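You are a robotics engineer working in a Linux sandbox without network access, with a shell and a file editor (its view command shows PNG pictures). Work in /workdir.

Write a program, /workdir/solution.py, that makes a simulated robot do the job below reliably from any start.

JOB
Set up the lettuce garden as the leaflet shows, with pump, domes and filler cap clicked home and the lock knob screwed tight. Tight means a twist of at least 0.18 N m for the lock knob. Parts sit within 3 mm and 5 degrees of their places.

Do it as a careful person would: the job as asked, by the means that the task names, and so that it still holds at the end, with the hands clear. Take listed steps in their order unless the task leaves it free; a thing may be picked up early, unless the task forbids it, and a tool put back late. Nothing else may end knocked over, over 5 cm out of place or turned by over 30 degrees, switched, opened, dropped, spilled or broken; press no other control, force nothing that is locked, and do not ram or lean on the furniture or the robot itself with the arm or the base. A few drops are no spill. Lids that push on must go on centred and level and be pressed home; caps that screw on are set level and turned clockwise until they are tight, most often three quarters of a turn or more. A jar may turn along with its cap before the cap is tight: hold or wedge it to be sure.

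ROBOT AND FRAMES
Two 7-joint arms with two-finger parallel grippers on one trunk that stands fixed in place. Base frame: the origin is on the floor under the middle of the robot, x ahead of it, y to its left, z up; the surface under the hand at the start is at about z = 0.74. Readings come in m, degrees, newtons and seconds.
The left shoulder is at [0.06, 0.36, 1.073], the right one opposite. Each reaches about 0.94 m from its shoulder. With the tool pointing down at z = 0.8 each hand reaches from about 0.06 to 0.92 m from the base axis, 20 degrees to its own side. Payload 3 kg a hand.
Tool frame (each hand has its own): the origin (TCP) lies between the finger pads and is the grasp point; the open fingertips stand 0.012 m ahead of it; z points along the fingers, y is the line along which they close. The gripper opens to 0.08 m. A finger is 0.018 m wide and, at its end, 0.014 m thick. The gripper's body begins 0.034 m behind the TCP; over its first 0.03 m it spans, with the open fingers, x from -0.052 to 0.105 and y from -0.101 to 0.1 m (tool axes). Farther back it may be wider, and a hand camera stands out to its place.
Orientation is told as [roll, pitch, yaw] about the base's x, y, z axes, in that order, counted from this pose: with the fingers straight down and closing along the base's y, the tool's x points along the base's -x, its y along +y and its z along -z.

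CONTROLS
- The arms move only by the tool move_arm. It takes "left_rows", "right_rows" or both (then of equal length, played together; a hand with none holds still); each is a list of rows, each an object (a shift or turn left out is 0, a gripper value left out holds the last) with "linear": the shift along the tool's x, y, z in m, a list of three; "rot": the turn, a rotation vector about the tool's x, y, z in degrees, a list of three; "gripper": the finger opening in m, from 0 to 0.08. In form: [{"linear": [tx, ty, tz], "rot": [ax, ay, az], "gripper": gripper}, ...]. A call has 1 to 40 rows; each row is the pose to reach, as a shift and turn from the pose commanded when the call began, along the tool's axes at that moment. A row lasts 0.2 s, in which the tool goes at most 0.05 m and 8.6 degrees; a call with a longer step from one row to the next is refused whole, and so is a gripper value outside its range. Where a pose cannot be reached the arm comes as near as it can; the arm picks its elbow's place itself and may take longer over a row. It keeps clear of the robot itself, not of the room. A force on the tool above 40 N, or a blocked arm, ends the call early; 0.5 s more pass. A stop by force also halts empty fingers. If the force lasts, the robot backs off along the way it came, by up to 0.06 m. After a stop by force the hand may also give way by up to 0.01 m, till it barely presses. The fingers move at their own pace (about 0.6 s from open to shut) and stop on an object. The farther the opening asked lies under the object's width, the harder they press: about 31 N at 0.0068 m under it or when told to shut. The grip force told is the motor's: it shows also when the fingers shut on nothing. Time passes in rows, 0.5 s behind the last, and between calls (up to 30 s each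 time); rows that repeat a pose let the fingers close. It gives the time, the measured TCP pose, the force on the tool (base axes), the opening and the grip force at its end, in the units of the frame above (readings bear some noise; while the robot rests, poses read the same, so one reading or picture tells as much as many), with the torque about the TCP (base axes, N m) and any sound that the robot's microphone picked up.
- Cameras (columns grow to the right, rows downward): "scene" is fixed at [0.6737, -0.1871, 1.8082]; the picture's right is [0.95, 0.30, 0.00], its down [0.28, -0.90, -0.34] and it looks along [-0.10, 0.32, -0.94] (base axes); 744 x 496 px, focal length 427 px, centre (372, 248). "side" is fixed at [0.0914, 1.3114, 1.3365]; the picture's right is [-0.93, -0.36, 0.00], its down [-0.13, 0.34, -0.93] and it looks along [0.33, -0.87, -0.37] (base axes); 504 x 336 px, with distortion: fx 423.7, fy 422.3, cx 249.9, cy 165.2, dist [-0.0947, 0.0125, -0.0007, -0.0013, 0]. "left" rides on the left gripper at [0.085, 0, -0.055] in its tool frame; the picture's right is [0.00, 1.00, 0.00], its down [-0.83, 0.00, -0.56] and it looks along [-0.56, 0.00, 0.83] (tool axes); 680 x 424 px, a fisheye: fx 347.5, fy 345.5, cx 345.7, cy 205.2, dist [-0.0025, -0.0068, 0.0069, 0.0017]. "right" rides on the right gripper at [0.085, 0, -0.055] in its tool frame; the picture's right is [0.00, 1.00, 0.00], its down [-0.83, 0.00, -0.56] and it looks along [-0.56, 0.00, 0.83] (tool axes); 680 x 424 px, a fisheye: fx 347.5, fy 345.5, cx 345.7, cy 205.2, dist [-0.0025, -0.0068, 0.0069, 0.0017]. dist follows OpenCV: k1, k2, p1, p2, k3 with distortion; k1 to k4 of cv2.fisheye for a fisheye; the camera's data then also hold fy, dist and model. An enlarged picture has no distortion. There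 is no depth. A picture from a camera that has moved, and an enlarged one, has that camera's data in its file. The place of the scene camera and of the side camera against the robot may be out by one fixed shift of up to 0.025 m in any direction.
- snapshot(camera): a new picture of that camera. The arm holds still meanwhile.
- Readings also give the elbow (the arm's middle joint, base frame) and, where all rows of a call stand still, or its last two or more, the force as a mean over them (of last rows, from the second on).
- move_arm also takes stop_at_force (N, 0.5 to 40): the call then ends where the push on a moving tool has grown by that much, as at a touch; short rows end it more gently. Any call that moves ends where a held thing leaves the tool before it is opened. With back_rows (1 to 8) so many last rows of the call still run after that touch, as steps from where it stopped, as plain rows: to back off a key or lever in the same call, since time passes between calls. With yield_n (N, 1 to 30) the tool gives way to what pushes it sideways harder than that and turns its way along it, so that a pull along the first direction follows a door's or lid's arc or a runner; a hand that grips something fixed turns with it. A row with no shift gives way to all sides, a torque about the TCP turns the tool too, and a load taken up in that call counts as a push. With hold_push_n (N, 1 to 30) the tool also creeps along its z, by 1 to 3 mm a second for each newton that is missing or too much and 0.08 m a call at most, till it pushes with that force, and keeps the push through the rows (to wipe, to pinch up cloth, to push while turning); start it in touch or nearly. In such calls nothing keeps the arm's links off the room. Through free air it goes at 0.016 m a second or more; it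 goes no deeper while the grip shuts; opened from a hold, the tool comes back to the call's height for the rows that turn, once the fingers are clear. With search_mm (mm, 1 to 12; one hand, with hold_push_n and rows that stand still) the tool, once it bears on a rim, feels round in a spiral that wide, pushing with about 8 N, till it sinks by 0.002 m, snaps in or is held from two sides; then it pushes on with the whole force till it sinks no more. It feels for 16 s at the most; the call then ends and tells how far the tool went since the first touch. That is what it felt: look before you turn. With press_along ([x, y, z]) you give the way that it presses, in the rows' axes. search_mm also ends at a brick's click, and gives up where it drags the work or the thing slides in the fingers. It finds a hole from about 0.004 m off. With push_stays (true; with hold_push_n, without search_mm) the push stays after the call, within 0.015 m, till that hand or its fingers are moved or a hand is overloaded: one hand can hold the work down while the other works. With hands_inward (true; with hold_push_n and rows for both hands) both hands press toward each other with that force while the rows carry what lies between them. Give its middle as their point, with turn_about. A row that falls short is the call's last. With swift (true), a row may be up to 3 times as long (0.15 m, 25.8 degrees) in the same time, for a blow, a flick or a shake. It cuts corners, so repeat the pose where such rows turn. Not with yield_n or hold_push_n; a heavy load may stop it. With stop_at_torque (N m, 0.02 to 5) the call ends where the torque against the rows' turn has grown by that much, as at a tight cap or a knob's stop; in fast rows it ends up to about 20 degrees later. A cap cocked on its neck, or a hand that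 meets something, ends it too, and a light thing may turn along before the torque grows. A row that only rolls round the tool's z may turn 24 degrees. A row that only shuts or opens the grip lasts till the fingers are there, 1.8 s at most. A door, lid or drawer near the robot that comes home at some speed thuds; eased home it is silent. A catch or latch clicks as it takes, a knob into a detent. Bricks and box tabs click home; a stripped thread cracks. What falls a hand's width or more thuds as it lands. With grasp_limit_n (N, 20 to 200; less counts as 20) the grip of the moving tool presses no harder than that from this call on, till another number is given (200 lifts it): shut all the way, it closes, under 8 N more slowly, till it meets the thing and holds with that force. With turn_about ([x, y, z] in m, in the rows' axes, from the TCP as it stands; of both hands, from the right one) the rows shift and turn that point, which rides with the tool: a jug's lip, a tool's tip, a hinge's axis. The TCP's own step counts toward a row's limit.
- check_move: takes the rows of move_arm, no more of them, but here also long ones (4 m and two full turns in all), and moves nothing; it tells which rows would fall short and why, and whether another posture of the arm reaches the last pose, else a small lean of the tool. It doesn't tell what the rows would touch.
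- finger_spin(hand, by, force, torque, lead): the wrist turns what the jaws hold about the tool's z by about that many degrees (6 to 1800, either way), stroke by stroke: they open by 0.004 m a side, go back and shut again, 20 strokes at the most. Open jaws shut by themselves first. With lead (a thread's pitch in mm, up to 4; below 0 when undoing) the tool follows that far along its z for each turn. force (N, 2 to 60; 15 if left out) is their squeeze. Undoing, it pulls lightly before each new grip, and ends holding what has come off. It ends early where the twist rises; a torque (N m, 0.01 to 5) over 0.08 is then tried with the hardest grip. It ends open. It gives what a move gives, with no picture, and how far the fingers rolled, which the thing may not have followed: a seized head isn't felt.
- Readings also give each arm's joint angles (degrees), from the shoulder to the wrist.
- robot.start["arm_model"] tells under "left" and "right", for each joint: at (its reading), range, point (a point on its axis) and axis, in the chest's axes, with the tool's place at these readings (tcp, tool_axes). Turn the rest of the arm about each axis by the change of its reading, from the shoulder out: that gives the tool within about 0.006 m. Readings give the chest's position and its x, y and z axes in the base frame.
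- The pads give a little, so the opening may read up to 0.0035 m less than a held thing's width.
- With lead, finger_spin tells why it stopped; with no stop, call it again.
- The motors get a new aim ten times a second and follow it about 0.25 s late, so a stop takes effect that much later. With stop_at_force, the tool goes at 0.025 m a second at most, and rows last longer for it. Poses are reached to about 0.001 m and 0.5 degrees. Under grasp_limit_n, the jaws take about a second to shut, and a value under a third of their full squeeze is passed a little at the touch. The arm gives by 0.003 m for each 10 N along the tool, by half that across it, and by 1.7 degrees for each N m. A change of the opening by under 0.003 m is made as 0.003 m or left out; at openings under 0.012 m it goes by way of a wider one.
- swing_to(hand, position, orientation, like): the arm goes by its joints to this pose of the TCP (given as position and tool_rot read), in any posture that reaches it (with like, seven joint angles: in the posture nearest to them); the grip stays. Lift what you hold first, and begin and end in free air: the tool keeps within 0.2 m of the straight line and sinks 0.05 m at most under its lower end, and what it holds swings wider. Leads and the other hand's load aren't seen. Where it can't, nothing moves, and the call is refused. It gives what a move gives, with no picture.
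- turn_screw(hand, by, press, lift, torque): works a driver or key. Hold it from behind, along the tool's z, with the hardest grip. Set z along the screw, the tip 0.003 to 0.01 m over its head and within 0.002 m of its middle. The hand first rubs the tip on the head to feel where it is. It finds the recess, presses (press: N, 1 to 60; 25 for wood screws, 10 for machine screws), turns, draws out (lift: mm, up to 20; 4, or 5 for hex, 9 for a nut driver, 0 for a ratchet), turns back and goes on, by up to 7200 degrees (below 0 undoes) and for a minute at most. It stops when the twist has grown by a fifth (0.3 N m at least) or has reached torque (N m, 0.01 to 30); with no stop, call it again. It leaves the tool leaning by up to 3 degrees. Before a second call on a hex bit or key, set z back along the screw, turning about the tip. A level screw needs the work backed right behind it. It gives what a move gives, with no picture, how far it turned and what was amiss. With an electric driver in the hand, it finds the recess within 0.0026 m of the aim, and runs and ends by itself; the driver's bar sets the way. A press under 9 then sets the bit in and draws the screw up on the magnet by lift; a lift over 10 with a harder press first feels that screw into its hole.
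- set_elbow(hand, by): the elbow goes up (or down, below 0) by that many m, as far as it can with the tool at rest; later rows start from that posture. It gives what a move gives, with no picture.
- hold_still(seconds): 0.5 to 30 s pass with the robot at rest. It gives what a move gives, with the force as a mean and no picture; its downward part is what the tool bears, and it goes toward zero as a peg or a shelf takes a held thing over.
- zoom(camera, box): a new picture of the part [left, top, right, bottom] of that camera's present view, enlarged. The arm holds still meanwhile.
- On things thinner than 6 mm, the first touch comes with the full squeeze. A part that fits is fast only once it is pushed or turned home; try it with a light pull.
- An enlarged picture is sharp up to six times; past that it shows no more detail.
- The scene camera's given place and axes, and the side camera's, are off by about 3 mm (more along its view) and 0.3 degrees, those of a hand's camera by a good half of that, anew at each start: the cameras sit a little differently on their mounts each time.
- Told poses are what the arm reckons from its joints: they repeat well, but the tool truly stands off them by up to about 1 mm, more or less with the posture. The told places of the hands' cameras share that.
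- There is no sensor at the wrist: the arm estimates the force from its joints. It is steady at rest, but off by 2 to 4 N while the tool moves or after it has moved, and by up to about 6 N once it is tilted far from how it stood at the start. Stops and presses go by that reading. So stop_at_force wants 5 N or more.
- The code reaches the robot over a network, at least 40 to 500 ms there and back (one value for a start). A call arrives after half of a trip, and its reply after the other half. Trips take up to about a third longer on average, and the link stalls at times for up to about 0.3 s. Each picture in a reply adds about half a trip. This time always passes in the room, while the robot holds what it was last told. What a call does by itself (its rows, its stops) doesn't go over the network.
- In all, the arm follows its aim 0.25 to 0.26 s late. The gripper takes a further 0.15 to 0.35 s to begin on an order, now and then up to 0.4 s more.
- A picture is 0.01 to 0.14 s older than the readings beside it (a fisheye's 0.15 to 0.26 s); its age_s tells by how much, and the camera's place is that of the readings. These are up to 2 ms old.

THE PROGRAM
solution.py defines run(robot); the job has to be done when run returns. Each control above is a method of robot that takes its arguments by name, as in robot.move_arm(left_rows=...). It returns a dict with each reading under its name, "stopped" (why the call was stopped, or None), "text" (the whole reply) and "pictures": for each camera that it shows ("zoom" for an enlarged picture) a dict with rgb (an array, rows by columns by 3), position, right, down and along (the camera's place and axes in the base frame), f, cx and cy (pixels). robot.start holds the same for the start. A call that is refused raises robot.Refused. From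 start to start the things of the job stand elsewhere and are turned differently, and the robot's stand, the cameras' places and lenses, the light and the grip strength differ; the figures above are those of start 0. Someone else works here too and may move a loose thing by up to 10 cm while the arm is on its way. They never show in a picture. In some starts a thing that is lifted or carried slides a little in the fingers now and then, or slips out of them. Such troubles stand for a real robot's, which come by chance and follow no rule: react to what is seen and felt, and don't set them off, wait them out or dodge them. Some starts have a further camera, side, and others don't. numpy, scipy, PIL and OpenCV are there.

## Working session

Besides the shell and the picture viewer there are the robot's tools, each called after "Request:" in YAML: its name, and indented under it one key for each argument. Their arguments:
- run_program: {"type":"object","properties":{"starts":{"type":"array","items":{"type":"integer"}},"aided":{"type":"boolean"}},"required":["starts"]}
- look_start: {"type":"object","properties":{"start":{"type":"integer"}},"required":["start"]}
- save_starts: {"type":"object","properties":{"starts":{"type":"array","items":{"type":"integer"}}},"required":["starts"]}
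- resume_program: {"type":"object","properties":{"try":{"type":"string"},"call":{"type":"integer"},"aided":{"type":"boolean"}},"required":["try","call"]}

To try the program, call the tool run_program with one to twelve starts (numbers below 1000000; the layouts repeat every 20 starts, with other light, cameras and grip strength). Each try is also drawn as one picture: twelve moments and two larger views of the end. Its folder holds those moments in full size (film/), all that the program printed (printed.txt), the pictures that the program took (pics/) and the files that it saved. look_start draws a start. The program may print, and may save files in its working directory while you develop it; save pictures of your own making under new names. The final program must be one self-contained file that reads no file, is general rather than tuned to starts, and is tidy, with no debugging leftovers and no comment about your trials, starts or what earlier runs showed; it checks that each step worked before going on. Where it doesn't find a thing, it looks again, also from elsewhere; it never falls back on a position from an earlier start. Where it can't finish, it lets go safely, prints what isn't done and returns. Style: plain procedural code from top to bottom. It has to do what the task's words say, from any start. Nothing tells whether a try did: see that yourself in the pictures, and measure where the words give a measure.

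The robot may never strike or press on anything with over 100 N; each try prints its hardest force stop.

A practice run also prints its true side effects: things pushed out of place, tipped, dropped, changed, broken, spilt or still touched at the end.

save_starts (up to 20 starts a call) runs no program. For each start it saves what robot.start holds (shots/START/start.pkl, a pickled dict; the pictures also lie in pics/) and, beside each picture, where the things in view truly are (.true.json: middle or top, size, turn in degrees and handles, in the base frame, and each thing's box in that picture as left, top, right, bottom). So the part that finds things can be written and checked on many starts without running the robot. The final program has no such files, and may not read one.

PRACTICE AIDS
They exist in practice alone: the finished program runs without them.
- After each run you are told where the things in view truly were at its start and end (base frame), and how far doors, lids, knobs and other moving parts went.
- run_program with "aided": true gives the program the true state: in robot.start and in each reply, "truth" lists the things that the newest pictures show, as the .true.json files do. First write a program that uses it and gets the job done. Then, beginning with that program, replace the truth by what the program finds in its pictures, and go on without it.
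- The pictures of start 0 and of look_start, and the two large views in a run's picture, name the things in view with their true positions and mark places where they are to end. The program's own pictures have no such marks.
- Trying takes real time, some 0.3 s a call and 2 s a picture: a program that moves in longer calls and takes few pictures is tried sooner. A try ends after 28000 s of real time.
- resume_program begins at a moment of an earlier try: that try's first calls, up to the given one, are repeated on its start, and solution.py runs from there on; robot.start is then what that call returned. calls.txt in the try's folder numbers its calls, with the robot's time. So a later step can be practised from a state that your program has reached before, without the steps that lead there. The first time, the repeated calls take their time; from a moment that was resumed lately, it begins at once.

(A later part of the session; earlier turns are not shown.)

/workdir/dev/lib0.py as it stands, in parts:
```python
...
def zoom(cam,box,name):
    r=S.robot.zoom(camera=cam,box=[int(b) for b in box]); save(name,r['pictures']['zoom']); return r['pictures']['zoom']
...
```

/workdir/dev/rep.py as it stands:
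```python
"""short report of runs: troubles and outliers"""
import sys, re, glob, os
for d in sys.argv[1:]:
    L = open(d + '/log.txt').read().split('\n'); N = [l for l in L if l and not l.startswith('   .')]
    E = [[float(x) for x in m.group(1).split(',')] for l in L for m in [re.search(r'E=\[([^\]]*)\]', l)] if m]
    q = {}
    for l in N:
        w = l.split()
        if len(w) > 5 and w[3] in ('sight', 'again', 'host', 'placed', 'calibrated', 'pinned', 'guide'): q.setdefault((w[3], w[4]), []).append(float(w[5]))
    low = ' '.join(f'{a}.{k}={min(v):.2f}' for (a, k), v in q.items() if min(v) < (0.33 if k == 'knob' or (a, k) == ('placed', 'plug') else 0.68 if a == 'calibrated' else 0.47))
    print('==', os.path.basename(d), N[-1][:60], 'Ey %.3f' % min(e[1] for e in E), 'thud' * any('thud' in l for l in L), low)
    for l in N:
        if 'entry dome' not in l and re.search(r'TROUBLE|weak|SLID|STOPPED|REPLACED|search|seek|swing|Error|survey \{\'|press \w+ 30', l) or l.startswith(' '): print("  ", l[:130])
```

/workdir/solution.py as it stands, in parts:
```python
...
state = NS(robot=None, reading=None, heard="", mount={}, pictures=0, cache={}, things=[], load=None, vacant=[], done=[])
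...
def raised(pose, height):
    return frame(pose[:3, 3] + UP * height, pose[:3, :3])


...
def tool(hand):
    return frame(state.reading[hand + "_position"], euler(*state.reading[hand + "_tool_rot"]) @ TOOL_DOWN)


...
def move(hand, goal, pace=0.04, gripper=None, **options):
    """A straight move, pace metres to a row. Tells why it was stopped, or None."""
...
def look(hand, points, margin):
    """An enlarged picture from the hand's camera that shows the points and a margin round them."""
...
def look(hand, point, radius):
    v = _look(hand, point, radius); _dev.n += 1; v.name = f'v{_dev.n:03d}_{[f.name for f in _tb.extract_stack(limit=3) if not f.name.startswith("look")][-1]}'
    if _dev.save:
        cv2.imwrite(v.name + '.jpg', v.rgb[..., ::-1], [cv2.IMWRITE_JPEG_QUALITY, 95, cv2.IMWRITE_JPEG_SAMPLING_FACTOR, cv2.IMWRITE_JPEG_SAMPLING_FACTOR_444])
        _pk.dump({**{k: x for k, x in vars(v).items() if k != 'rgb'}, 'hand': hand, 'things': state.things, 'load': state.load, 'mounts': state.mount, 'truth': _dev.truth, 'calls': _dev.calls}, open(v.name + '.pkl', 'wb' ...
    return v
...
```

Request:
run_program:
  starts: [175,176,177,178,179,180,181,182,183,184,185,186]

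```text
start 175: the program ran to its end; ended at 1270 s after 733 calls; force stops 1, the hardest at 40 N; side effects: none; picture: runs/064_start175/film.png
truly, at the start (base frame, m): garden base middle [0.56, 0.038, 0.782], turned 91.0 degrees; grow deck middle [0.652, 0.353, 0.757], turned -88.0 degrees; water gauge middle [0.621, 0.212, 0.785], turned -88.0 degrees; grow basket middle [0.55, 0.421, 0.771], turned -88.0 degrees; seed plug middle [0.491, 0.419, 0.774], turned -88.0 degrees; grow basket middle [0.552, 0.353, 0.771], turned -88.0 degrees; seed plug middle [0.493, 0.351, 0.774], turned -88.0 degrees; grow basket middle [0.555, 0.285, 0.771], turned -88.0 degrees; seed plug middle [0.496, 0.283, 0.774], turned -88.0 degrees; grow basket middle [0.558, 0.217, 0.771], turned -88.0 degrees; seed plug middle [0.499, 0.215, 0.774], turned -88.0 degrees; lamp post middle [0.696, -0.352, 0.859], turned -83.0 degrees; lamp hood middle [0.632, -0.217, 0.757], turned -83.0 degrees; water pump middle [0.686, 0.215, 0.768], turned -88.0 degrees; grow dome middle [0.68, -0.034, 0.758], turned 123.0 degrees; grow dome middle [0.495, -0.223, 0.762], turned -83.0 degrees
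truly, at the end (base frame, m): garden base middle [0.56, 0.038, 0.782], turned 91.0 degrees; grow deck middle [0.574, 0.038, 0.832], turned 91.0 degrees; water gauge middle [0.538, 0.037, 0.811], turned -87.0 degrees; grow basket middle [0.548, -0.024, 0.812], turned -88.0 degrees; seed plug middle [0.547, -0.025, 0.819], turned -88.0 degrees; grow basket middle [0.602, -0.025, 0.812], turned -32.0 degrees; seed plug middle [0.602, -0.025, 0.819], turned -58.0 degrees; grow basket middle [0.6, 0.101, 0.812], turned -134.0 degrees; seed plug middle [0.599, 0.101, 0.819], turned -58.0 degrees; grow basket middle [0.545, 0.1, 0.812], turned 33.0 degrees; seed plug middle [0.545, 0.1, 0.819], turned -73.0 degrees; lamp post middle [0.501, 0.037, 0.881], turned -89.0 degrees; lamp hood middle [0.554, 0.038, 0.978], turned 91.0 degrees; water pump middle [0.574, 0.038, 0.77], turned -89.0 degrees; grow dome middle [0.545, 0.1, 0.855], turned 92.0 degrees; grow dome middle [0.6, 0.101, 0.855], turned -83.0 degrees
At the dome: the dome is not where it was.
The lettuce garden is set up.

start 176: the program ran to its end; ended at 1378 s after 730 calls; force stops 0; side effects: none; picture: runs/064_start176/film.png
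truly, at the start (base frame, m): garden base middle [0.621, -0.044, 0.782], turned -14.0 degrees; grow deck middle [0.667, 0.256, 0.757], turned -89.0 degrees; water gauge middle [0.633, 0.116, 0.785], turned -89.0 degrees; grow basket middle [0.565, 0.326, 0.771], turned -89.0 degrees; seed plug middle [0.506, 0.325, 0.774], turned -89.0 degrees; grow basket middle [0.567, 0.258, 0.771], turned -89.0 degrees; seed plug middle [0.508, 0.257, 0.774], turned -89.0 degrees; grow basket middle [0.568, 0.19, 0.771], turned -89.0 degrees; seed plug middle [0.51, 0.189, 0.774], turned -89.0 degrees; grow basket middle [0.57, 0.122, 0.771], turned -89.0 degrees; seed plug middle [0.511, 0.121, 0.774], turned -89.0 degrees; lamp post middle [0.695, -0.455, 0.859], turned -90.0 degrees; lamp hood middle [0.649, -0.313, 0.757], turned -90.0 degrees; water pump middle [0.698, 0.117, 0.768], turned -89.0 degrees; grow dome middle [0.453, -0.22, 0.758], turned 54.0 degrees; grow dome middle [0.512, -0.301, 0.762], turned -90.0 degrees
truly, at the end (base frame, m): garden base middle [0.621, -0.044, 0.782], turned -14.0 degrees; grow deck middle [0.618, -0.059, 0.832], turned -14.0 degrees; water gauge middle [0.627, -0.023, 0.811], turned -43.0 degrees; grow basket middle [0.551, -0.069, 0.812], turned -98.0 degrees; seed plug middle [0.551, -0.069, 0.819], turned -118.0 degrees; grow basket middle [0.565, -0.018, 0.812], turned -75.0 degrees; seed plug middle [0.565, -0.018, 0.819], turned -117.0 degrees; grow basket middle [0.671, -0.099, 0.812], turned -58.0 degrees; seed plug middle [0.671, -0.099, 0.819], turned -119.0 degrees; grow basket middle [0.685, -0.048, 0.812], turned -148.0 degrees; seed plug middle [0.685, -0.048, 0.819], turned -88.0 degrees; lamp post middle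 [0.636, 0.013, 0.881], turned -104.0 degrees; lamp hood middle [0.624, -0.038, 0.978], turned -14.0 degrees; water pump middle [0.617, -0.058, 0.77], turned -14.0 degrees; grow dome middle [0.685, -0.048, 0.855], turned 70.0 degrees; grow dome middle [0.565, -0.018, 0.855], turned -74.0 degrees
At the cap: the cap is not where it was.
The lettuce garden is set up.

start 177: the program ran to its end; ended at 1234 s after 711 calls; force stops 0; side effects: none; picture: runs/064_start177/film.png
truly, at the start (base frame, m): garden base middle [0.484, 0.002, 0.782], turned -76.0 degrees; grow deck middle [0.612, 0.315, 0.757], turned -90.0 degrees; water gauge middle [0.575, 0.175, 0.785], turned -90.0 degrees; grow basket middle [0.512, 0.387, 0.771], turned -90.0 degrees; seed plug middle [0.453, 0.387, 0.774], turned -90.0 degrees; grow basket middle [0.512, 0.319, 0.771], turned -90.0 degrees; seed plug middle [0.453, 0.319, 0.774], turned -90.0 degrees; grow basket middle [0.512, 0.251, 0.771], turned -90.0 degrees; seed plug middle [0.453, 0.251, 0.774], turned -90.0 degrees; grow basket middle [0.512, 0.183, 0.771], turned -90.0 degrees; seed plug middle [0.453, 0.183, 0.774], turned -90.0 degrees; lamp post middle [0.658, -0.448, 0.859], turned -91.0 degrees; lamp hood middle [0.612, -0.306, 0.757], turned -91.0 degrees; water pump middle [0.64, 0.175, 0.768], turned -90.0 degrees; grow dome middle [0.646, -0.103, 0.758], turned -85.0 degrees; grow dome middle [0.476, -0.292, 0.762], turned -91.0 degrees
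truly, at the end (base frame, m): garden base middle [0.485, 0.001, 0.782], turned -76.0 degrees; grow deck middle [0.471, -0.003, 0.832], turned -76.0 degrees; water gauge middle [0.505, 0.006, 0.811], turned -91.0 degrees; grow basket middle [0.429, 0.051, 0.812], turned -122.0 degrees; seed plug middle [0.429, 0.052, 0.819], turned -91.0 degrees; grow basket middle [0.481, 0.064, 0.812], turned -121.0 degrees; seed plug middle [0.481, 0.065, 0.819], turned -60.0 degrees; grow basket middle [0.46, -0.069, 0.812], turned -121.0 degrees; seed plug middle [0.459, -0.069, 0.819], turned -121.0 degrees; grow basket middle [0.511, -0.057, 0.812], turned -106.0 degrees; seed plug middle [0.511, -0.057, 0.819], turned -45.0 degrees; lamp post middle [0.542, 0.016, 0.881], turned -76.0 degrees; lamp hood middle [0.491, 0.003, 0.978], turned -76.0 degrees; water pump middle [0.471, -0.002, 0.77], turned -76.0 degrees; grow dome middle [0.511, -0.057, 0.855], turned -100.0 degrees; grow dome middle [0.46, -0.069, 0.855], turned -91.0 degrees
The lettuce garden is set up.

start 178: the program ran to its end; ended at 1265 s after 718 calls; force stops 0; side effects: none; picture: runs/064_start178/film.png
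truly, at the start (base frame, m): garden base middle [0.566, 0.137, 0.782], turned 103.0 degrees; grow deck middle [0.602, 0.453, 0.757], turned -89.0 degrees; water gauge middle [0.566, 0.312, 0.785], turned -89.0 degrees; grow basket middle [0.501, 0.524, 0.771], turned -89.0 degrees; seed plug middle [0.442, 0.523, 0.774], turned -89.0 degrees; grow basket middle [0.502, 0.456, 0.771], turned -89.0 degrees; seed plug middle [0.443, 0.455, 0.774], turned -89.0 degrees; grow basket middle [0.502, 0.388, 0.771], turned -89.0 degrees; seed plug middle [0.443, 0.387, 0.774], turned -89.0 degrees; grow basket middle [0.503, 0.32, 0.771], turned -89.0 degrees; seed plug middle [0.444, 0.319, 0.774], turned -89.0 degrees; lamp post middle [0.651, -0.268, 0.859], turned -90.0 degrees; lamp hood middle [0.605, -0.126, 0.757], turned -90.0 degrees; water pump middle [0.631, 0.313, 0.768], turned -89.0 degrees; grow dome middle [0.422, 0.052, 0.758], turned -86.0 degrees; grow dome middle [0.469, -0.113, 0.762], turned -90.0 degrees
truly, at the end (base frame, m): garden base middle [0.565, 0.138, 0.782], turned 103.0 degrees; grow deck middle [0.579, 0.141, 0.832], turned 102.0 degrees; water gauge middle [0.543, 0.133, 0.811], turned -92.0 degrees; grow basket middle [0.538, 0.196, 0.812], turned -93.0 degrees; seed plug middle [0.538, 0.196, 0.819], turned -93.0 degrees; grow basket middle [0.591, 0.207, 0.812], turned -122.0 degrees; seed plug middle [0.591, 0.207, 0.819], turned -62.0 degrees; grow basket middle [0.618, 0.086, 0.812], turned -122.0 degrees; seed plug middle [0.618, 0.086, 0.819], turned -62.0 degrees; grow basket middle [0.565, 0.074, 0.812], turned -45.0 degrees; seed plug middle [0.565, 0.074, 0.819], turned -88.0 degrees; lamp post middle [0.507, 0.125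, 0.881], turned -77.0 degrees; lamp hood middle [0.558, 0.137, 0.978], turned 103.0 degrees; water pump middle [0.578, 0.141, 0.77], turned -77.0 degrees; grow dome middle [0.618, 0.086, 0.855], turned -89.0 degrees; grow dome middle [0.591, 0.207, 0.855], turned -33.0 degrees
The lettuce garden is set up.

start 179: the program ran to its end; ended at 1334 s after 710 calls; force stops 0; side effects: none; picture: runs/064_start179/film.png
truly, at the start (base frame, m): garden base middle [0.703, -0.005, 0.782], turned 27.0 degrees; grow deck middle [0.762, 0.315, 0.757], turned -90.0 degrees; water gauge middle [0.725, 0.175, 0.785], turned -90.0 degrees; grow basket middle [0.662, 0.387, 0.771], turned -90.0 degrees; seed plug middle [0.603, 0.387, 0.774], turned -90.0 degrees; grow basket middle [0.662, 0.319, 0.771], turned -90.0 degrees; seed plug middle [0.603, 0.319, 0.774], turned -90.0 degrees; grow basket middle [0.662, 0.251, 0.771], turned -90.0 degrees; seed plug middle [0.603, 0.251, 0.774], turned -90.0 degrees; grow basket middle [0.662, 0.183, 0.771], turned -90.0 degrees; seed plug middle [0.603, 0.183, 0.774], turned -90.0 degrees; lamp post middle [0.801, -0.421, 0.859], turned -86.0 degrees; lamp hood middle [0.744, -0.283, 0.757], turned -86.0 degrees; water pump middle [0.79, 0.175, 0.768], turned -90.0 degrees; grow dome middle [0.602, -0.216, 0.762], turned -86.0 degrees; grow dome middle [0.607, -0.281, 0.762], turned -86.0 degrees
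truly, at the end (base frame, m): garden base middle [0.703, -0.004, 0.782], turned 27.0 degrees; grow deck middle [0.71, -0.016, 0.832], turned 27.0 degrees; water gauge middle [0.693, 0.017, 0.811], turned -123.0 degrees; grow basket middle [0.666, -0.068, 0.812], turned -107.0 degrees; seed plug middle [0.665, -0.068, 0.819], turned -92.0 degrees; grow basket middle [0.642, -0.021, 0.812], turned -107.0 degrees; seed plug middle [0.643, -0.021, 0.819], turned -63.0 degrees; grow basket middle [0.778, -0.011, 0.812], turned -168.0 degrees; seed plug middle [0.779, -0.011, 0.819], turned -107.0 degrees; grow basket middle [0.752, 0.036, 0.812], turned -122.0 degrees; seed plug middle [0.752, 0.035, 0.819], turned -91.0 degrees; lamp post middle [0.676, 0.048, 0.881], turned -63.0 degrees; lamp hood middle [0.701, 0.002, 0.978], turned 27.0 degrees; water pump middle [0.709, -0.017, 0.77], turned -153.0 degrees; grow dome middle [0.752, 0.036, 0.855], turned -117.0 degrees; grow dome middle [0.778, -0.011, 0.855], turned -55.0 degrees
The lettuce garden is set up.

start 180: the program ran to its end; ended at 1368 s after 776 calls; force stops 0; side effects: none; picture: runs/064_start180/film.png
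truly, at the start (base frame, m): garden base middle [0.588, 0.155, 0.782], turned -84.0 degrees; grow deck middle [0.612, 0.465, 0.757], turned -90.0 degrees; water gauge middle [0.575, 0.325, 0.785], turned -90.0 degrees; grow basket middle [0.512, 0.537, 0.771], turned -90.0 degrees; seed plug middle [0.453, 0.537, 0.774], turned -90.0 degrees; grow basket middle [0.512, 0.469, 0.771], turned -90.0 degrees; seed plug middle [0.453, 0.469, 0.774], turned -90.0 degrees; grow basket middle [0.512, 0.401, 0.771], turned -90.0 degrees; seed plug middle [0.453, 0.401, 0.774], turned -90.0 degrees; grow basket middle [0.512, 0.333, 0.771], turned -90.0 degrees; seed plug middle [0.453, 0.333, 0.774], turned -90.0 degrees; lamp post middle [0.655, -0.269, 0.859], turned -91.0 degrees; lamp hood middle [0.611, -0.126, 0.757], turned -91.0 degrees; water pump middle [0.64, 0.325, 0.768], turned -90.0 degrees; grow dome middle [0.457, 0.064, 0.758], turned -30.0 degrees; grow dome middle [0.475, -0.112, 0.762], turned -91.0 degrees
truly, at the end (base frame, m): garden base middle [0.59, 0.154, 0.782], turned -85.0 degrees; grow deck middle [0.576, 0.152, 0.832], turned -85.0 degrees; water gauge middle [0.612, 0.155, 0.811], turned -100.0 degrees; grow basket middle [0.609, 0.094, 0.812], turned -72.0 degrees; seed plug middle [0.609, 0.094, 0.819], turned -85.0 degrees; grow basket middle [0.555, 0.087, 0.812], turned -131.0 degrees; seed plug middle [0.556, 0.088, 0.819], turned -115.0 degrees; grow basket middle [0.544, 0.212, 0.812], turned -44.0 degrees; seed plug middle [0.598, 0.216, 0.819], turned -114.0 degrees; grow basket middle [0.598, 0.216, 0.812], turned -54.0 degrees; seed plug middle [0.545, 0.212, 0.819], turned -72.0 degrees; lamp post middle [0.648, 0.159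, 0.881], turned -85.0 degrees; lamp hood middle [0.596, 0.154, 0.978], turned -85.0 degrees; water pump middle [0.576, 0.152, 0.77], turned -85.0 degrees; grow dome middle [0.544, 0.212, 0.855], turned -34.0 degrees; grow dome middle [0.598, 0.216, 0.855], turned -41.0 degrees
At the pump: the pump has slipped.
The lettuce garden is set up.

start 181: the program ran to its end; ended at 1292 s after 745 calls; force stops 0; side effects: none; picture: runs/064_start181/film.png
truly, at the start (base frame, m): garden base middle [0.641, 0.155, 0.782], turned -7.0 degrees; grow deck middle [0.717, 0.445, 0.757], turned -87.0 degrees; water gauge middle [0.688, 0.303, 0.785], turned -87.0 degrees; grow basket middle [0.613, 0.511, 0.771], turned -87.0 degrees; seed plug middle [0.554, 0.508, 0.774], turned -87.0 degrees; grow basket middle [0.617, 0.443, 0.771], turned -87.0 degrees; seed plug middle [0.558, 0.44, 0.774], turned -87.0 degrees; grow basket middle [0.621, 0.376, 0.771], turned -87.0 degrees; seed plug middle [0.562, 0.372, 0.774], turned -87.0 degrees; grow basket middle [0.625, 0.308, 0.771], turned -87.0 degrees; seed plug middle [0.566, 0.304, 0.774], turned -87.0 degrees; lamp post middle [0.755, -0.273, 0.859], turned -93.0 degrees; lamp hood middle [0.717, -0.129, 0.757], turned -93.0 degrees; water pump middle [0.753, 0.307, 0.768], turned -87.0 degrees; grow dome middle [0.719, 0.031, 0.758], turned -104.0 degrees; grow dome middle [0.581, -0.109, 0.762], turned -93.0 degrees
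truly, at the end (base frame, m): garden base middle [0.643, 0.158, 0.782], turned -7.0 degrees; grow deck middle [0.642, 0.144, 0.832], turned -7.0 degrees; water gauge middle [0.647, 0.179, 0.811], turned -35.0 degrees; grow basket middle [0.701, 0.109, 0.812], turned -169.0 degrees; seed plug middle [0.707, 0.163, 0.819], turned -93.0 degrees; grow basket middle [0.583, 0.178, 0.812], turned -48.0 degrees; seed plug middle [0.701, 0.109, 0.819], turned -64.0 degrees; grow basket middle [0.578, 0.124, 0.812], turned -137.0 degrees; seed plug middle [0.577, 0.124, 0.819], turned -63.0 degrees; grow basket middle [0.707, 0.163, 0.812], turned -62.0 degrees; seed plug middle [0.583, 0.178, 0.819], turned -64.0 degrees; lamp post middle [0.65, 0.217, 0.881], turned -97.0 degrees; lamp hood middle [0.644, 0.165, 0.978], turned -7.0 degrees; water pump middle [0.641, 0.144, 0.77], turned -7.0 degrees; grow dome middle [0.707, 0.163, 0.855], turned 175.0 degrees; grow dome middle [0.583, 0.178, 0.855], turned -114.0 degrees
The lettuce garden is set up.

start 182: the program ran to its end; ended at 1235 s after 710 calls; force stops 0; side effects: none; picture: runs/064_start182/film.png
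truly, at the start (base frame, m): garden base middle [0.48, -0.009, 0.782], turned -3.0 degrees; grow deck middle [0.612, 0.265, 0.757], turned -90.0 degrees; water gauge middle [0.575, 0.125, 0.785], turned -90.0 degrees; grow basket middle [0.512, 0.337, 0.771], turned -90.0 degrees; seed plug middle [0.453, 0.337, 0.774], turned -90.0 degrees; grow basket middle [0.512, 0.269, 0.771], turned -90.0 degrees; seed plug middle [0.453, 0.269, 0.774], turned -90.0 degrees; grow basket middle [0.512, 0.201, 0.771], turned -90.0 degrees; seed plug middle [0.453, 0.201, 0.774], turned -90.0 degrees; grow basket middle [0.512, 0.133, 0.771], turned -90.0 degrees; seed plug middle [0.453, 0.133, 0.774], turned -90.0 degrees; lamp post middle [0.653, -0.432, 0.859], turned -81.0 degrees; lamp hood middle [0.585, -0.299, 0.757], turned -81.0 degrees; water pump middle [0.64, 0.125, 0.768], turned -90.0 degrees; grow dome middle [0.411, -0.133, 0.758], turned 44.0 degrees; grow dome middle [0.449, -0.308, 0.762], turned -81.0 degrees
truly, at the end (base frame, m): garden base middle [0.48, -0.008, 0.782], turned -3.0 degrees; grow deck middle [0.48, -0.021, 0.832], turned -3.0 degrees; water gauge middle [0.482, 0.015, 0.811], turned -93.0 degrees; grow basket middle [0.417, -0.046, 0.812], turned -45.0 degrees; seed plug middle [0.417, -0.046, 0.819], turned -61.0 degrees; grow basket middle [0.418, 0.008, 0.812], turned -47.0 degrees; seed plug middle [0.418, 0.008, 0.819], turned -62.0 degrees; grow basket middle [0.541, -0.052, 0.812], turned -49.0 degrees; seed plug middle [0.542, -0.052, 0.819], turned -63.0 degrees; grow basket middle [0.543, 0.004, 0.812], turned -47.0 degrees; seed plug middle [0.544, 0.003, 0.819], turned -48.0 degrees; lamp post middle [0.483, 0.051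, 0.881], turned -93.0 degrees; lamp hood middle [0.481, -0.001, 0.978], turned -3.0 degrees; water pump middle [0.479, -0.022, 0.77], turned -3.0 degrees; grow dome middle [0.543, 0.004, 0.855], turned 11.0 degrees; grow dome middle [0.418, 0.008, 0.855], turned -53.0 degrees
The lettuce garden is set up.

start 183: the program ran to its end; ended at 368 s after 208 calls; force stops 1, the hardest at 40 N; side effects: none; picture: runs/064_start183/film.png
truly, at the start (base frame, m): garden base middle [0.634, 0.02, 0.782], turned 169.0 degrees; grow deck middle [0.712, 0.315, 0.757], turned -90.0 degrees; water gauge middle [0.675, 0.175, 0.785], turned -90.0 degrees; grow basket middle [0.612, 0.387, 0.771], turned -90.0 degrees; seed plug middle [0.553, 0.387, 0.774], turned -90.0 degrees; grow basket middle [0.612, 0.319, 0.771], turned -90.0 degrees; seed plug middle [0.553, 0.319, 0.774], turned -90.0 degrees; grow basket middle [0.612, 0.251, 0.771], turned -90.0 degrees; seed plug middle [0.553, 0.251, 0.774], turned -90.0 degrees; grow basket middle [0.612, 0.183, 0.771], turned -90.0 degrees; seed plug middle [0.553, 0.183, 0.774], turned -90.0 degrees; lamp post middle [0.73, -0.447, 0.859], turned -95.0 degrees; lamp hood middle [0.697, -0.302, 0.757], turned -95.0 degrees; water pump middle [0.74, 0.175, 0.768], turned -90.0 degrees; grow dome middle [0.535, -0.117, 0.758], turned -31.0 degrees; grow dome middle [0.563, -0.277, 0.762], turned -95.0 degrees
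truly, at the end (base frame, m): garden base middle [0.635, 0.019, 0.782], turned 168.0 degrees; grow deck middle [0.638, 0.032, 0.832], turned 168.0 degrees; water gauge middle [0.675, 0.175, 0.785], turned -90.0 degrees; grow basket middle [0.612, 0.387, 0.771], turned -90.0 degrees; seed plug middle [0.553, 0.387, 0.774], turned -90.0 degrees; grow basket middle [0.612, 0.319, 0.771], turned -90.0 degrees; seed plug middle [0.553, 0.319, 0.774], turned -90.0 degrees; grow basket middle [0.612, 0.251, 0.771], turned -90.0 degrees; seed plug middle [0.553, 0.251, 0.774], turned -90.0 degrees; grow basket middle [0.612, 0.183, 0.771], turned -90.0 degrees; seed plug middle [0.553, 0.183, 0.774], turned -90.0 degrees; lamp post middle [0.73, -0.447, 0.859], turned -95.0 degrees; lamp hood middle [0.697, -0.302, 0.757], turned -95.0 degrees; water pump middle [0.638, 0.033, 0.77], turned -12.0 degrees; grow dome middle [0.535, -0.117, 0.758], turned -31.0 degrees; grow dome middle [0.563, -0.277, 0.762], turned -95.0 degrees
At the cap: the right arm was stopped: stopped in row 2 (right hand): the force on the tool passed its limit at 40 N (the readings are from after the stop); the commanded pose is now the measured one.
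^^^^
  File "solution.py", line 1504, in install
    take(kind, raised(host.pose @ seat, HANDLING[kind].short))
    ~~~~^^^^^^^^^^^^^^^^^^^^^^^^^^^^^^^^^^^^^^^^^^^^^^^^^^^^^^
  File "solution.py", line 1453, in take
    pass_on(min(loose, key=lambda thing: apart(thing.pose, goal)), goal)
            ~~~^^^^^^^^^^^^^^^^^^^^^^^^^^^^^^^^^^^^^^^^^^^^^^^^^^
ValueError: min() iterable argument is empty

start 184: the program ran to its end; ended at 1289 s after 736 calls; force stops 0; side effects: none; picture: runs/064_start184/film.png
truly, at the start (base frame, m): garden base middle [0.59, -0.006, 0.782], turned -93.0 degrees; grow deck middle [0.612, 0.315, 0.757], turned -90.0 degrees; water gauge middle [0.575, 0.175, 0.785], turned -90.0 degrees; grow basket middle [0.512, 0.387, 0.771], turned -90.0 degrees; seed plug middle [0.453, 0.387, 0.774], turned -90.0 degrees; grow basket middle [0.512, 0.319, 0.771], turned -90.0 degrees; seed plug middle [0.453, 0.319, 0.774], turned -90.0 degrees; grow basket middle [0.512, 0.251, 0.771], turned -90.0 degrees; seed plug middle [0.453, 0.251, 0.774], turned -90.0 degrees; grow basket middle [0.512, 0.183, 0.771], turned -90.0 degrees; seed plug middle [0.453, 0.183, 0.774], turned -90.0 degrees; lamp post middle [0.637, -0.41, 0.859], turned -85.0 degrees; lamp hood middle [0.577, -0.273, 0.757], turned -85.0 degrees; water pump middle [0.64, 0.175, 0.768], turned -90.0 degrees; grow dome middle [0.449, -0.092, 0.758], turned 159.0 degrees; grow dome middle [0.44, -0.274, 0.762], turned -85.0 degrees
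truly, at the end (base frame, m): garden base middle [0.591, -0.007, 0.782], turned -93.0 degrees; grow deck middle [0.577, -0.007, 0.832], turned -93.0 degrees; water gauge middle [0.613, -0.009, 0.811], turned -93.0 degrees; grow basket middle [0.553, 0.057, 0.812], turned -139.0 degrees; seed plug middle [0.553, 0.056, 0.819], turned -64.0 degrees; grow basket middle [0.607, 0.054, 0.812], turned -35.0 degrees; seed plug middle [0.607, 0.054, 0.819], turned -63.0 degrees; grow basket middle [0.546, -0.067, 0.812], turned -48.0 degrees; seed plug middle [0.546, -0.068, 0.819], turned -64.0 degrees; grow basket middle [0.599, -0.07, 0.812], turned -64.0 degrees; seed plug middle [0.599, -0.07, 0.819], turned -94.0 degrees; lamp post middle [0.65, -0.011, 0.881], turned -93.0 degrees; lamp hood middle [0.598, -0.008, 0.978], turned -93.0 degrees; water pump middle [0.577, -0.006, 0.77], turned -93.0 degrees; grow dome middle [0.599, -0.07, 0.855], turned 155.0 degrees; grow dome middle [0.546, -0.067, 0.855], turned -88.0 degrees
At the hood: the hood has slipped.
The lettuce garden is set up.

start 185: the program ran to its end; ended at 1382 s after 713 calls; force stops 0; side effects: none; picture: runs/064_start185/film.png
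truly, at the start (base frame, m): garden base middle [0.541, 0.055, 0.782], turned -90.0 degrees; grow deck middle [0.562, 0.365, 0.757], turned -90.0 degrees; water gauge middle [0.525, 0.225, 0.785], turned -90.0 degrees; grow basket middle [0.462, 0.437, 0.771], turned -90.0 degrees; seed plug middle [0.403, 0.437, 0.774], turned -90.0 degrees; grow basket middle [0.462, 0.369, 0.771], turned -90.0 degrees; seed plug middle [0.403, 0.369, 0.774], turned -90.0 degrees; grow basket middle [0.462, 0.301, 0.771], turned -90.0 degrees; seed plug middle [0.403, 0.301, 0.774], turned -90.0 degrees; grow basket middle [0.462, 0.233, 0.771], turned -90.0 degrees; seed plug middle [0.403, 0.233, 0.774], turned -90.0 degrees; lamp post middle [0.597, -0.379, 0.859], turned -90.0 degrees; lamp hood middle [0.55, -0.237, 0.757], turned -90.0 degrees; water pump middle [0.59, 0.225, 0.768], turned -90.0 degrees; grow dome middle [0.411, -0.036, 0.758], turned -13.0 degrees; grow dome middle [0.414, -0.225, 0.762], turned -90.0 degrees
truly, at the end (base frame, m): garden base middle [0.542, 0.055, 0.782], turned -91.0 degrees; grow deck middle [0.529, 0.055, 0.832], turned -91.0 degrees; water gauge middle [0.565, 0.054, 0.811], turned -91.0 degrees; grow basket middle [0.557, 0.116, 0.812], turned -92.0 degrees; seed plug middle [0.556, 0.117, 0.819], turned -90.0 degrees; grow basket middle [0.502, 0.116, 0.812], turned -46.0 degrees; seed plug middle [0.503, 0.117, 0.819], turned -60.0 degrees; grow basket middle [0.501, -0.008, 0.812], turned -47.0 degrees; seed plug middle [0.501, -0.008, 0.819], turned -92.0 degrees; grow basket middle [0.554, -0.007, 0.812], turned -63.0 degrees; seed plug middle [0.554, -0.006, 0.819], turned -94.0 degrees; lamp post middle [0.601,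 0.054, 0.881], turned -91.0 degrees; lamp hood middle [0.549, 0.055, 0.978], turned -91.0 degrees; water pump middle [0.528, 0.055, 0.77], turned -91.0 degrees; grow dome middle [0.554, -0.007, 0.855], turned -46.0 degrees; grow dome middle [0.501, -0.008, 0.855], turned -91.0 degrees
The lettuce garden is set up.

start 186: the program ran to its end; ended at 1283 s after 711 calls; force stops 0; side effects: none; picture: runs/064_start186/film.png
truly, at the start (base frame, m): garden base middle [0.559, 0.04, 0.782], turned 31.0 degrees; grow deck middle [0.612, 0.365, 0.757], turned -90.0 degrees; water gauge middle [0.575, 0.225, 0.785], turned -90.0 degrees; grow basket middle [0.512, 0.437, 0.771], turned -90.0 degrees; seed plug middle [0.453, 0.437, 0.774], turned -90.0 degrees; grow basket middle [0.512, 0.369, 0.771], turned -90.0 degrees; seed plug middle [0.453, 0.369, 0.774], turned -90.0 degrees; grow basket middle [0.512, 0.301, 0.771], turned -90.0 degrees; seed plug middle [0.453, 0.301, 0.774], turned -90.0 degrees; grow basket middle [0.512, 0.233, 0.771], turned -90.0 degrees; seed plug middle [0.453, 0.233, 0.774], turned -90.0 degrees; lamp post middle [0.656, -0.35, 0.859], turned -86.0 degrees; lamp hood middle [0.6, -0.211, 0.757], turned -86.0 degrees; water pump middle [0.64, 0.225, 0.768], turned -90.0 degrees; grow dome middle [0.458, -0.143, 0.762], turned -86.0 degrees; grow dome middle [0.463, -0.209, 0.762], turned -86.0 degrees
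truly, at the end (base frame, m): garden base middle [0.56, 0.041, 0.782], turned 32.0 degrees; grow deck middle [0.567, 0.03, 0.832], turned 32.0 degrees; water gauge middle [0.548, 0.061, 0.811], turned -119.0 degrees; grow basket middle [0.501, 0.02, 0.812], turned -100.0 degrees; seed plug middle [0.502, 0.021, 0.819], turned -105.0 degrees; grow basket middle [0.529, -0.027, 0.812], turned -103.0 degrees; seed plug middle [0.53, -0.027, 0.819], turned -119.0 degrees; grow basket middle [0.634, 0.039, 0.812], turned -103.0 degrees; seed plug middle [0.633, 0.039, 0.819], turned -56.0 degrees; grow basket middle [0.606, 0.085, 0.812], turned -132.0 degrees; seed plug middle [0.606, 0.086, 0.819], turned -87.0 degrees; lamp post middle [0.529, 0.091, 0.881], turned -58.0 degrees; lamp hood middle [0.556, 0.047, 0.978], turned 31.0 degrees; water pump middle [0.567, 0.029, 0.77], turned -148.0 degrees; grow dome middle [0.606, 0.085, 0.855], turned -114.0 degrees; grow dome middle [0.634, 0.039, 0.855], turned -54.0 degrees
The lettuce garden is set up.
```

```bash
cd /workdir && python dev/rep.py runs/064_* | cut -c1-150; grep -n "way cap" -m1 -A90 runs/064_start183/log.txt | sed -E 's/ E=\[[^]]*\] J=\[[^]]*\]//; s/\{.hand.: [^}]*\}//; s/ M=\[[^]]*\]//' | cut -c1-250 | tail -62; ls runs/064_start183/pics | tail -12;  ls runs/064_start183/*.jpg | tail -8
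```

```text
== 064_start175 #733 v147 c130 real 1.37e+03 calls 733 Ey -0.398  host.base=0.42 sight.dome=0.06
   #363 v80 c93 weak deck 0.622 [-0.51 -1.55  0.75]
   #451 v97 c108 hold SLID plug 0.675 0.798 [ 3.79  0.46 -1.42] [ 1.25 -2.94 -0.06] err -
   #501 v107 c112 TROUBLE dome the dome is not where it was
   #512 v109 c113 seek dome 2 0.659 [ 25.92 -18.55  -0.02] err -
== 064_start176 #730 v148 c127 real 1.36e+03 calls 730 Ey -0.399  again.cap=0.05
   #187 v43 c76 TROUBLE cap the cap is not where it was
   #199 v45 c76 seek cap 2 0.798 [-23.55  62.38  -0.01] err -
   #251 v56 c79 weak deck 0.587 [ 0.11  0.18 -0.68]
   #530 v113 c112 hold SLID dome 0.612 0.799 [ 2.76  0.49 -1.31] [0.6 0.1 0. ] err -
   #617 v128 c116 hold SLID dome 0.423 0.728 [-0.08  0.47 -1.86] [-0.02 -0.68  0.  ] err -
== 064_start177 #711 v144 c134 real 1.33e+03 calls 711 Ey -0.399  
   #199 v46 c71 weak deck 0.567 [-0.25 -0.33  0.03]
   #227 v50 c77 hold SLID gauge 0.789 0.911 [ 0.45  0.09 -0.44] [-0.03 -1.89 -0.  ] err -
   #263 v59 c81 weak deck 0.626 [-1.74 -0.49  0.32]
   #295 v66 c92 weak deck 0.621 [-0.43 -0.02  1.14]
== 064_start178 #718 v144 c110 real 1.28e+03 calls 718 Ey -0.398  
== 064_start179 #710 v144 c110 real 1.3e+03 calls 710 Ey -0.399  placed.gauge=0.43
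== 064_start180 #776 v154 c126 real 1.39e+03 calls 776 Ey -0.399  
   #90 v22 c60 TROUBLE pump the pump has slipped
   #102 v24 c62 seek pump 2 0.857 [-0.64 -0.82 -0.04] err -
   #234 v53 c77 weak deck 0.636 [-0.13  0.34  0.19]
== 064_start181 #745 v147 c124 real 1.36e+03 calls 745 Ey -0.399  
   #296 v66 c78 weak deck 0.524 [-0.15 -0.19  0.31]
== 064_start182 #710 v144 c121 real 1.29e+03 calls 710 Ey -0.400  
   #296 v66 c78 weak deck 0.608 [0.45 0.17 0.7 ]
== 064_start183 #208 v46 c68 real 541 calls 208 Ey -0.399  calibrated.right=0.65
   #205 v46 c68 TROUBLE cap the right arm was stopped: stopped in row 2 (right hand): the force on the tool passed its limit at 40 N 
   #208 v46 c68 Traceback (most recent call last): /   File "solution.py", line 1599, in run /     _run(_Robot(robot)) /     ~~~~^^^^
== 064_start184 #736 v148 c123 real 1.35e+03 calls 736 Ey -0.399  
   #420 v91 c99 hold SLID plug 0.664 0.789 [1.58 0.05 2.73] [ 0.03 -2.43 -0.  ] err -
   #659 v135 c115 TROUBLE hood the hood has slipped
   #671 v137 c116 seek hood 2 0.934 [ 0.41  3.23 -1.16] err -
== 064_start185 #713 v144 c127 real 1.34e+03 calls 713 Ey -0.399  
   #199 v46 c71 weak deck 0.555 [-0.35 -0.06 -0.08]
   #232 v52 c77 weak deck 0.534 [0.05 0.66 0.97]
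== 064_start186 #711 v144 c118 real 1.32e+03 calls 711 Ey -0.398  
   #661 v136 c112 hold SLID hood 0.243 0.91 [-0.26 -0.01  5.28] [-0.09  1.88  0.32] err -
113:#157 v36 c61 way cap hand=right yaw=0 lean=0 turn=225 effort=42.6
114-   .158 t=284.0 move_arm {'left_rows': 8} p=[0.6331, 0.0323, 1.1304] r=[-0.1, 9.9, -100.9] F=[0.9, -0.4, 0.1] w=0.0718 g=0.1 STOP=None | 
115-   .159 t=286.9 swing_to  p=[0.3799, 0.42, 1.1298] r=[0.2, 0.0, 0.1] F=[0.8, -0.4, 1.9] w=0.0718 g=0.0 STOP=None | 
116-   .160 t=288.4 move_arm {'left_rows': 1} p=[0.3799, 0.42, 1.1298] r=[-0.2, -0.2, -0.1] F=[0.1, -0.6, 1.1] w=0.0798 g=0.2 STOP=None | 
117-   .161 t=291.5 swing_to  p=[0.6249, 0.0337, 1.1295] r=[-0.3, -0.1, -0.1] F=[-0.3, 1.2, -1.0] w=0.0799 g=0.1 STOP=None | 
118-   .162 t=293.5 move_arm {'right_rows': 6} p=[0.6243, 0.0332, 0.9899] r=[0.2, 0.2, -0.1] F=[-2.7, 1.7, 1.0] w=0.0799 g=0.0 STOP=None | 
119-   .165 t=296.9 move_arm {'right_rows': 4} p=[0.624, 0.0335, 1.0385] r=[0.2, 0.2, -0.1] F=[-0.7, 1.7, -2.7] w=0.0799 g=0.2 STOP=None | 
120-   .166 t=298.7 swing_to  p=[0.6392, -0.0025, 1.0386] r=[0.1, 25.1, 0.0] F=[-2.1, -0.5, -0.9] w=0.0799 g=0.1 STOP=None | 
121-   .169 t=302.1 move_arm {'right_rows': 4} p=[0.6222, -0.0129, 1.0999] r=[0.0, 25.0, -0.1] F=[-2.4, -0.6, -1.8] w=0.0799 g=0.1 STOP=None | 
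122-   .170 t=304.3 swing_to  p=[0.5907, -0.0048, 1.0995] r=[-0.1, -0.1, 40.0] F=[-0.9, 2.0, -0.3] w=0.0799 g=0.0 STOP=None | 
123-   .173 t=308.4 swing_to  p=[0.6357, 0.0227, 1.0992] r=[0.2, 0.1, 90.0] F=[-1.6, -0.5, -0.9] w=0.0799 g=0.1 STOP=None | 
124-   .174 t=310.1 move_arm {'right_rows': 5} p=[0.636, 0.0218, 0.99] r=[-0.2, -0.1, 89.9] F=[-0.3, 1.7, -0.5] w=0.0799 g=0.0 STOP=None | 
125-   .177 t=314.3 swing_to  p=[0.6452, 0.0274, 0.9903] r=[-0.1, -0.1, 150.0] F=[-1.2, 1.1, 0.3] w=0.0799 g=0.0 STOP=None | 
126-#179 v41 c67 calibrated right 0.647 [0.11 2.03 0.45] err -
127-   .180 t=325.1 swing_to  p=[0.6043, -0.4355, 0.9909] r=[-0.1, 0.1, -0.1] F=[0.0, 1.7, -0.6] w=0.0799 g=0.2 STOP=None | 
128-   .181 t=327.1 move_arm {'right_rows': 6} p=[0.6037, -0.4357, 0.8332] r=[0.2, 0.1, 0.0] F=[-0.8, 1.9, -0.3] w=0.0799 g=0.0 STOP=None | 
129-#183 v42 c67 sight cap 0.813 [1.92 0.43 1.27] err -
130-   .184 t=330.5 move_arm {'right_rows': 4} p=[0.6058, -0.4353, 0.8102] r=[-0.1, -0.1, 0.0] F=[-0.2, 0.6, -0.7] w=0.0304 g=0.0 STOP=None | 
131-   .185 t=333.0 move_arm {'right_rows': 9, 'stop_at_force': 8} p=[0.6056, -0.4353, 0.7764] r=[-0.1, -0.1, 0.0] F=[0.0, 2.3, 0.1] w=0.0304 g=0.1 STOP=None | 
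132-#187 v43 c67 again cap 0.853 0.811 [ 0.19  0.03 -0.42] [-0.17  0.06  0.08] err -
133-   .188 t=336.6 move_arm {'right_rows': 5, 'stop_at_force': 6} p=[0.6057, -0.4351, 0.7708] r=[-0.1, -0.1, 0.0] F=[0.2, 2.0, 0.0] w=0.0304 g=0.1 STOP=None | 
134-   .189 t=338.0 move_arm {'right_rows': 1, 'grasp_limit_n': 50} p=[0.6063, -0.4359, 0.7707] r=[0.3, 0.2, 0.0] F=[0.2, 2.0, 0.6] w=0.0167 g=23.7 STOP=None | 
135-#189 v43 c67 gripped cap 0.0167 [-0.19 -0.18  0.98]
136-   .190 t=339.6 move_arm {'right_rows': 4} p=[0.6069, -0.4351, 0.7822] r=[0.3, 0.2, 0.0] F=[-1.5, 1.4, -0.5] w=0.0167 g=24.0 STOP=None | 
137-   .191 t=341.5 move_arm {'right_rows': 5} p=[0.6057, -0.4349, 0.8968] r=[0.3, 0.2, 0.0] F=[-0.3, 1.2, -1.5] w=0.0167 g=23.9 STOP=None | 
138-   .192 t=343.7 swing_to  p=[0.6421, 0.0692, 0.8964] r=[0.1, -0.1, 34.1] F=[-1.1, 0.8, -2.2] w=0.0167 g=24.1 STOP=None | 
139-   .193 t=344.7 move_arm {'right_rows': 1} p=[0.6414, 0.0674, 0.8777] r=[0.1, -0.2, 34.0] F=[-0.3, 1.2, -0.5] w=0.0167 g=24.9 STOP=None | 
140-#195 v44 c67 hold kept cap 0.893 0.892 [-0.12  0.32 -1.39] [ 0.5  0.8 -0. ] err -
141-#199 v46 c68 host deck 0.802 [-0.15  0.39  0.94] 0.135 err -
142-   .200 t=351.6 move_arm {'right_rows': 1} p=[0.6412, 0.0689, 0.8655] r=[0.1, -0.7, 34.0] F=[1.7, 1.2, -0.1] w=0.0167 g=24.6 STOP=None | 
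143-   .201 t=353.6 move_arm {'right_rows': 6, 'stop_at_force': 8} p=[0.6421, 0.0686, 0.8531] r=[0.6, -0.6, 34.0] F=[0.6, 0.8, -0.1] w=0.0167 g=24.2 STOP=None | 
144-   .202 t=355.9 move_arm {'right_rows': 8, 'stop_at_force': 6} p=[0.6421, 0.0688, 0.845] r=[0.6, -0.6, 34.0] F=[-0.4, 0.6, 0.9] w=0.0167 g=24.2 STOP=None | 
145-#202 v46 c68 entry cap  [0.53 0.21 1.55]
146-   .203 t=358.3 move_arm {'right_rows': 8, 'hold_push_n': 22} p=[0.6433, 0.0694, 0.843] r=[0.4, -1.4, 34.0] F=[-4.1, -2.8, 21.8] w=0.0167 g=23.9 STOP=None | heard: snap
147-#203 v46 c68 press cap 22 [ 1.73  0.81 -0.45] heard: snap
148-   .204 t=360.5 move_arm {'right_rows': 1} p=[0.6432, 0.0694, 0.8429] r=[0.4, -1.4, 34.1] F=[0.3, 0.8, 0.1] w=0.0297 g=0.0 STOP=None | 
149-#204 v46 c68 let go cap 13.7 4.49
150-   .205 t=361.7 move_arm {'right_rows': 4} p=[0.6424, 0.0687, 0.8376] r=[0.2, -1.3, 34.0] F=[-0.4, -0.1, 0.6] w=0.0295 g=0.2 STOP=stopped in row 2 (right hand): the force on the tool passed its limit at 40 N (the readings are from after the stop)
151-#205 v46 c68 TROUBLE cap the right arm was stopped: stopped in row 2 (right hand): the force on the tool passed its limit at 40 N (the readings are from after the stop); the commanded pose is now the measured one
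152-   .206 t=362.7 move_arm {'left_rows': 1} p=[0.3799, 0.42, 1.1297] r=[-0.2, -0.2, -0.1] F=[-0.5, -0.6, -0.3] w=0.0798 g=0.1 STOP=None | stops so far: 1, the hardest at 40 N
153-   .207 t=364.1 move_arm {'right_rows': 1} p=[0.6413, 0.0712, 0.8386] r=[0.1, -1.4, 34.2] F=[-0.1, 4.2, 0.3] w=0.0428 g=0.1 STOP=None | stops so far: 1, the hardest at 40 N
154-   .208 t=367.8 move_arm {'right_rows': 11, 'stop_at_force': 20} p=[0.6422, 0.0689, 0.9078] r=[0.2, -1.3, 34.0] F=[-0.3, 0.4, -1.4] w=0.0437 g=0.0 STOP=None | stops so far: 1, the hardest at 40 N
155-#208 v46 c68 Traceback (most recent call last): /   File "solution.py", line 1599, in run /     _run(_Robot(robot)) /     ~~~~^^^^^^^^^^^^^^^ /   File "solution.py", line 1545, in run /     assemble() /     ~~~~~~~~^^ /   File "solution.py", line
156-#208 v46 c68 real 541 calls 208
210_zoom.json
210_zoom.png
215_zoom.json
215_zoom.png
220_zoom.json
220_zoom.png
228_zoom.json
228_zoom.png
230_zoom.json
230_zoom.png
232_zoom.json
232_zoom.png
runs/064_start183/v039_glance.jpg
runs/064_start183/v040_glance.jpg
runs/064_start183/v041_glance.jpg
runs/064_start183/v042_pick.jpg
runs/064_start183/v043_pick.jpg
runs/064_start183/v044_measure_hold.jpg
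runs/064_start183/v045_measure_host.jpg
runs/064_start183/v046_measure_host.jpg
```

```bash
cd /workdir && cat src/[a-z]_*.py | grep -vE '^\s*note\(' > solution.py && cat >> solution.py <<'E'

def run(robot):
    state.robot, state.reading = robot, robot.start
    def show(tag): r = state.reading; print(tag, r["right_position"], r["right_wrist_force"], r["right_grip_width"], r["right_joint angles"], r["stopped"], state.heard)
    show("start")
    v = look("right", np.array([0.6432, 0.0694, 0.835]), 0.05); cv2.imwrite("a.png", v.rgb[..., ::-1])
    p = robot.zoom(camera="scene", box=[0, 0, 744, 496])["pictures"]["zoom"]
    for i in range(8):
        move("right", raised(tool("right"), 0.002), stop_at_force=8); show(i)
E
sed -n '146,151p' runs/064_start183/log.txt | cut -c1-420
```

```text
   .203 t=358.3 move_arm {'right_rows': 8, 'hold_push_n': 22} p=[0.6433, 0.0694, 0.843] r=[0.4, -1.4, 34.0] F=[-4.1, -2.8, 21.8] M=[-0.02, 0.14, 0.12] w=0.0167 g=23.9 E=[0.291, -0.1928, 1.232] J=[36, 46, 1, 84, 0, 48, 2] STOP=None | heard: snap
#203 v46 c68 press cap 22 [ 1.73  0.81 -0.45] heard: snap
   .204 t=360.5 move_arm {'right_rows': 1} p=[0.6432, 0.0694, 0.8429] r=[0.4, -1.4, 34.1] F=[0.3, 0.8, 0.1] M=[-0.1, 0.33, 0.02] w=0.0297 g=0.0 E=[0.2909, -0.1929, 1.2331] J=[36, 46, 1, 84, 0, 48, 2] STOP=None | 
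#204 v46 c68 let go cap 13.7 4.49
   .205 t=361.7 move_arm {'right_rows': 4} p=[0.6424, 0.0687, 0.8376] r=[0.2, -1.3, 34.0] F=[-0.4, -0.1, 0.6] M=[-0.05, 0.41, -0.19] w=0.0295 g=0.2 E=[0.292, -0.1919, 1.2309] J=[36, 46, 1, 84, -1, 48, 3] STOP=stopped in row 2 (right hand): the force on the tool passed its limit at 40 N (the readings are from after the stop); the commanded pose is now the measured one | stops so far: 1, the hardest at 40 N / stopped i
#205 v46 c68 TROUBLE cap the right arm was stopped: stopped in row 2 (right hand): the force on the tool passed its limit at 40 N (the readings are from after the stop); the commanded pose is now the measured one
```

Request:
resume_program:
  try: "064_start183"
  call: 204

```text
start 183: the program crashed; ended at 362 s after 1 calls; force stops 0; side effects: none; picture: runs/065_start183/film.png
truly, at the start (base frame, m): garden base middle [0.634, 0.02, 0.782], turned 169.0 degrees; grow deck middle [0.712, 0.315, 0.757], turned -90.0 degrees; water gauge middle [0.675, 0.175, 0.785], turned -90.0 degrees; grow basket middle [0.612, 0.387, 0.771], turned -90.0 degrees; seed plug middle [0.553, 0.387, 0.774], turned -90.0 degrees; grow basket middle [0.612, 0.319, 0.771], turned -90.0 degrees; seed plug middle [0.553, 0.319, 0.774], turned -90.0 degrees; grow basket middle [0.612, 0.251, 0.771], turned -90.0 degrees; seed plug middle [0.553, 0.251, 0.774], turned -90.0 degrees; grow basket middle [0.612, 0.183, 0.771], turned -90.0 degrees; seed plug middle [0.553, 0.183, 0.774], turned -90.0 degrees; lamp post middle [0.73, -0.447, 0.859], turned -95.0 degrees; lamp hood middle [0.697, -0.302, 0.757], turned -95.0 degrees; water pump middle [0.74, 0.175, 0.768], turned -90.0 degrees; grow dome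 middle [0.535, -0.117, 0.758], turned -31.0 degrees; grow dome middle [0.563, -0.277, 0.762], turned -95.0 degrees
truly, at the end (base frame, m): garden base middle [0.633, 0.02, 0.782], turned 169.0 degrees; grow deck middle [0.637, 0.034, 0.832], turned 169.0 degrees; water gauge middle [0.675, 0.175, 0.785], turned -90.0 degrees; grow basket middle [0.612, 0.387, 0.771], turned -90.0 degrees; seed plug middle [0.553, 0.387, 0.774], turned -90.0 degrees; grow basket middle [0.612, 0.319, 0.771], turned -90.0 degrees; seed plug middle [0.553, 0.319, 0.774], turned -90.0 degrees; grow basket middle [0.612, 0.251, 0.771], turned -90.0 degrees; seed plug middle [0.553, 0.251, 0.774], turned -90.0 degrees; grow basket middle [0.612, 0.183, 0.771], turned -90.0 degrees; seed plug middle [0.553, 0.183, 0.774], turned -90.0 degrees; lamp post middle [0.73, -0.447, 0.859], turned -95.0 degrees; lamp hood middle [0.697, -0.302, 0.757], turned -95.0 degrees; water pump middle [0.636, 0.034, 0.77], turned -11.0 degrees; grow dome middle [0.535, -0.117, 0.758], turned -31.0 degrees; grow dome middle [0.563, -0.277, 0.762], turned -95.0 degrees
start [0.6433, 0.0695, 0.8429] [0.3, 0.8, 0.1] 0.0297 [35.5, 46.1, 1.0, 84.1, -0.5, 48.4, 2.5] None 
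Traceback (most recent call last):
  File "solution.py", line 1533, in run
    v = look("right", np.array([0.6432, 0.0694, 0.835]), 0.05); cv2.imwrite("a.png", v.rgb[..., ::-1])
  File "solution.py", line 564, in look
    lens = state.robot.start["pictures"][hand]
           ~~~~~~~~~~~~~~~~~~~~~~~~~~~~~^^^^^^
KeyError: 'right'
```

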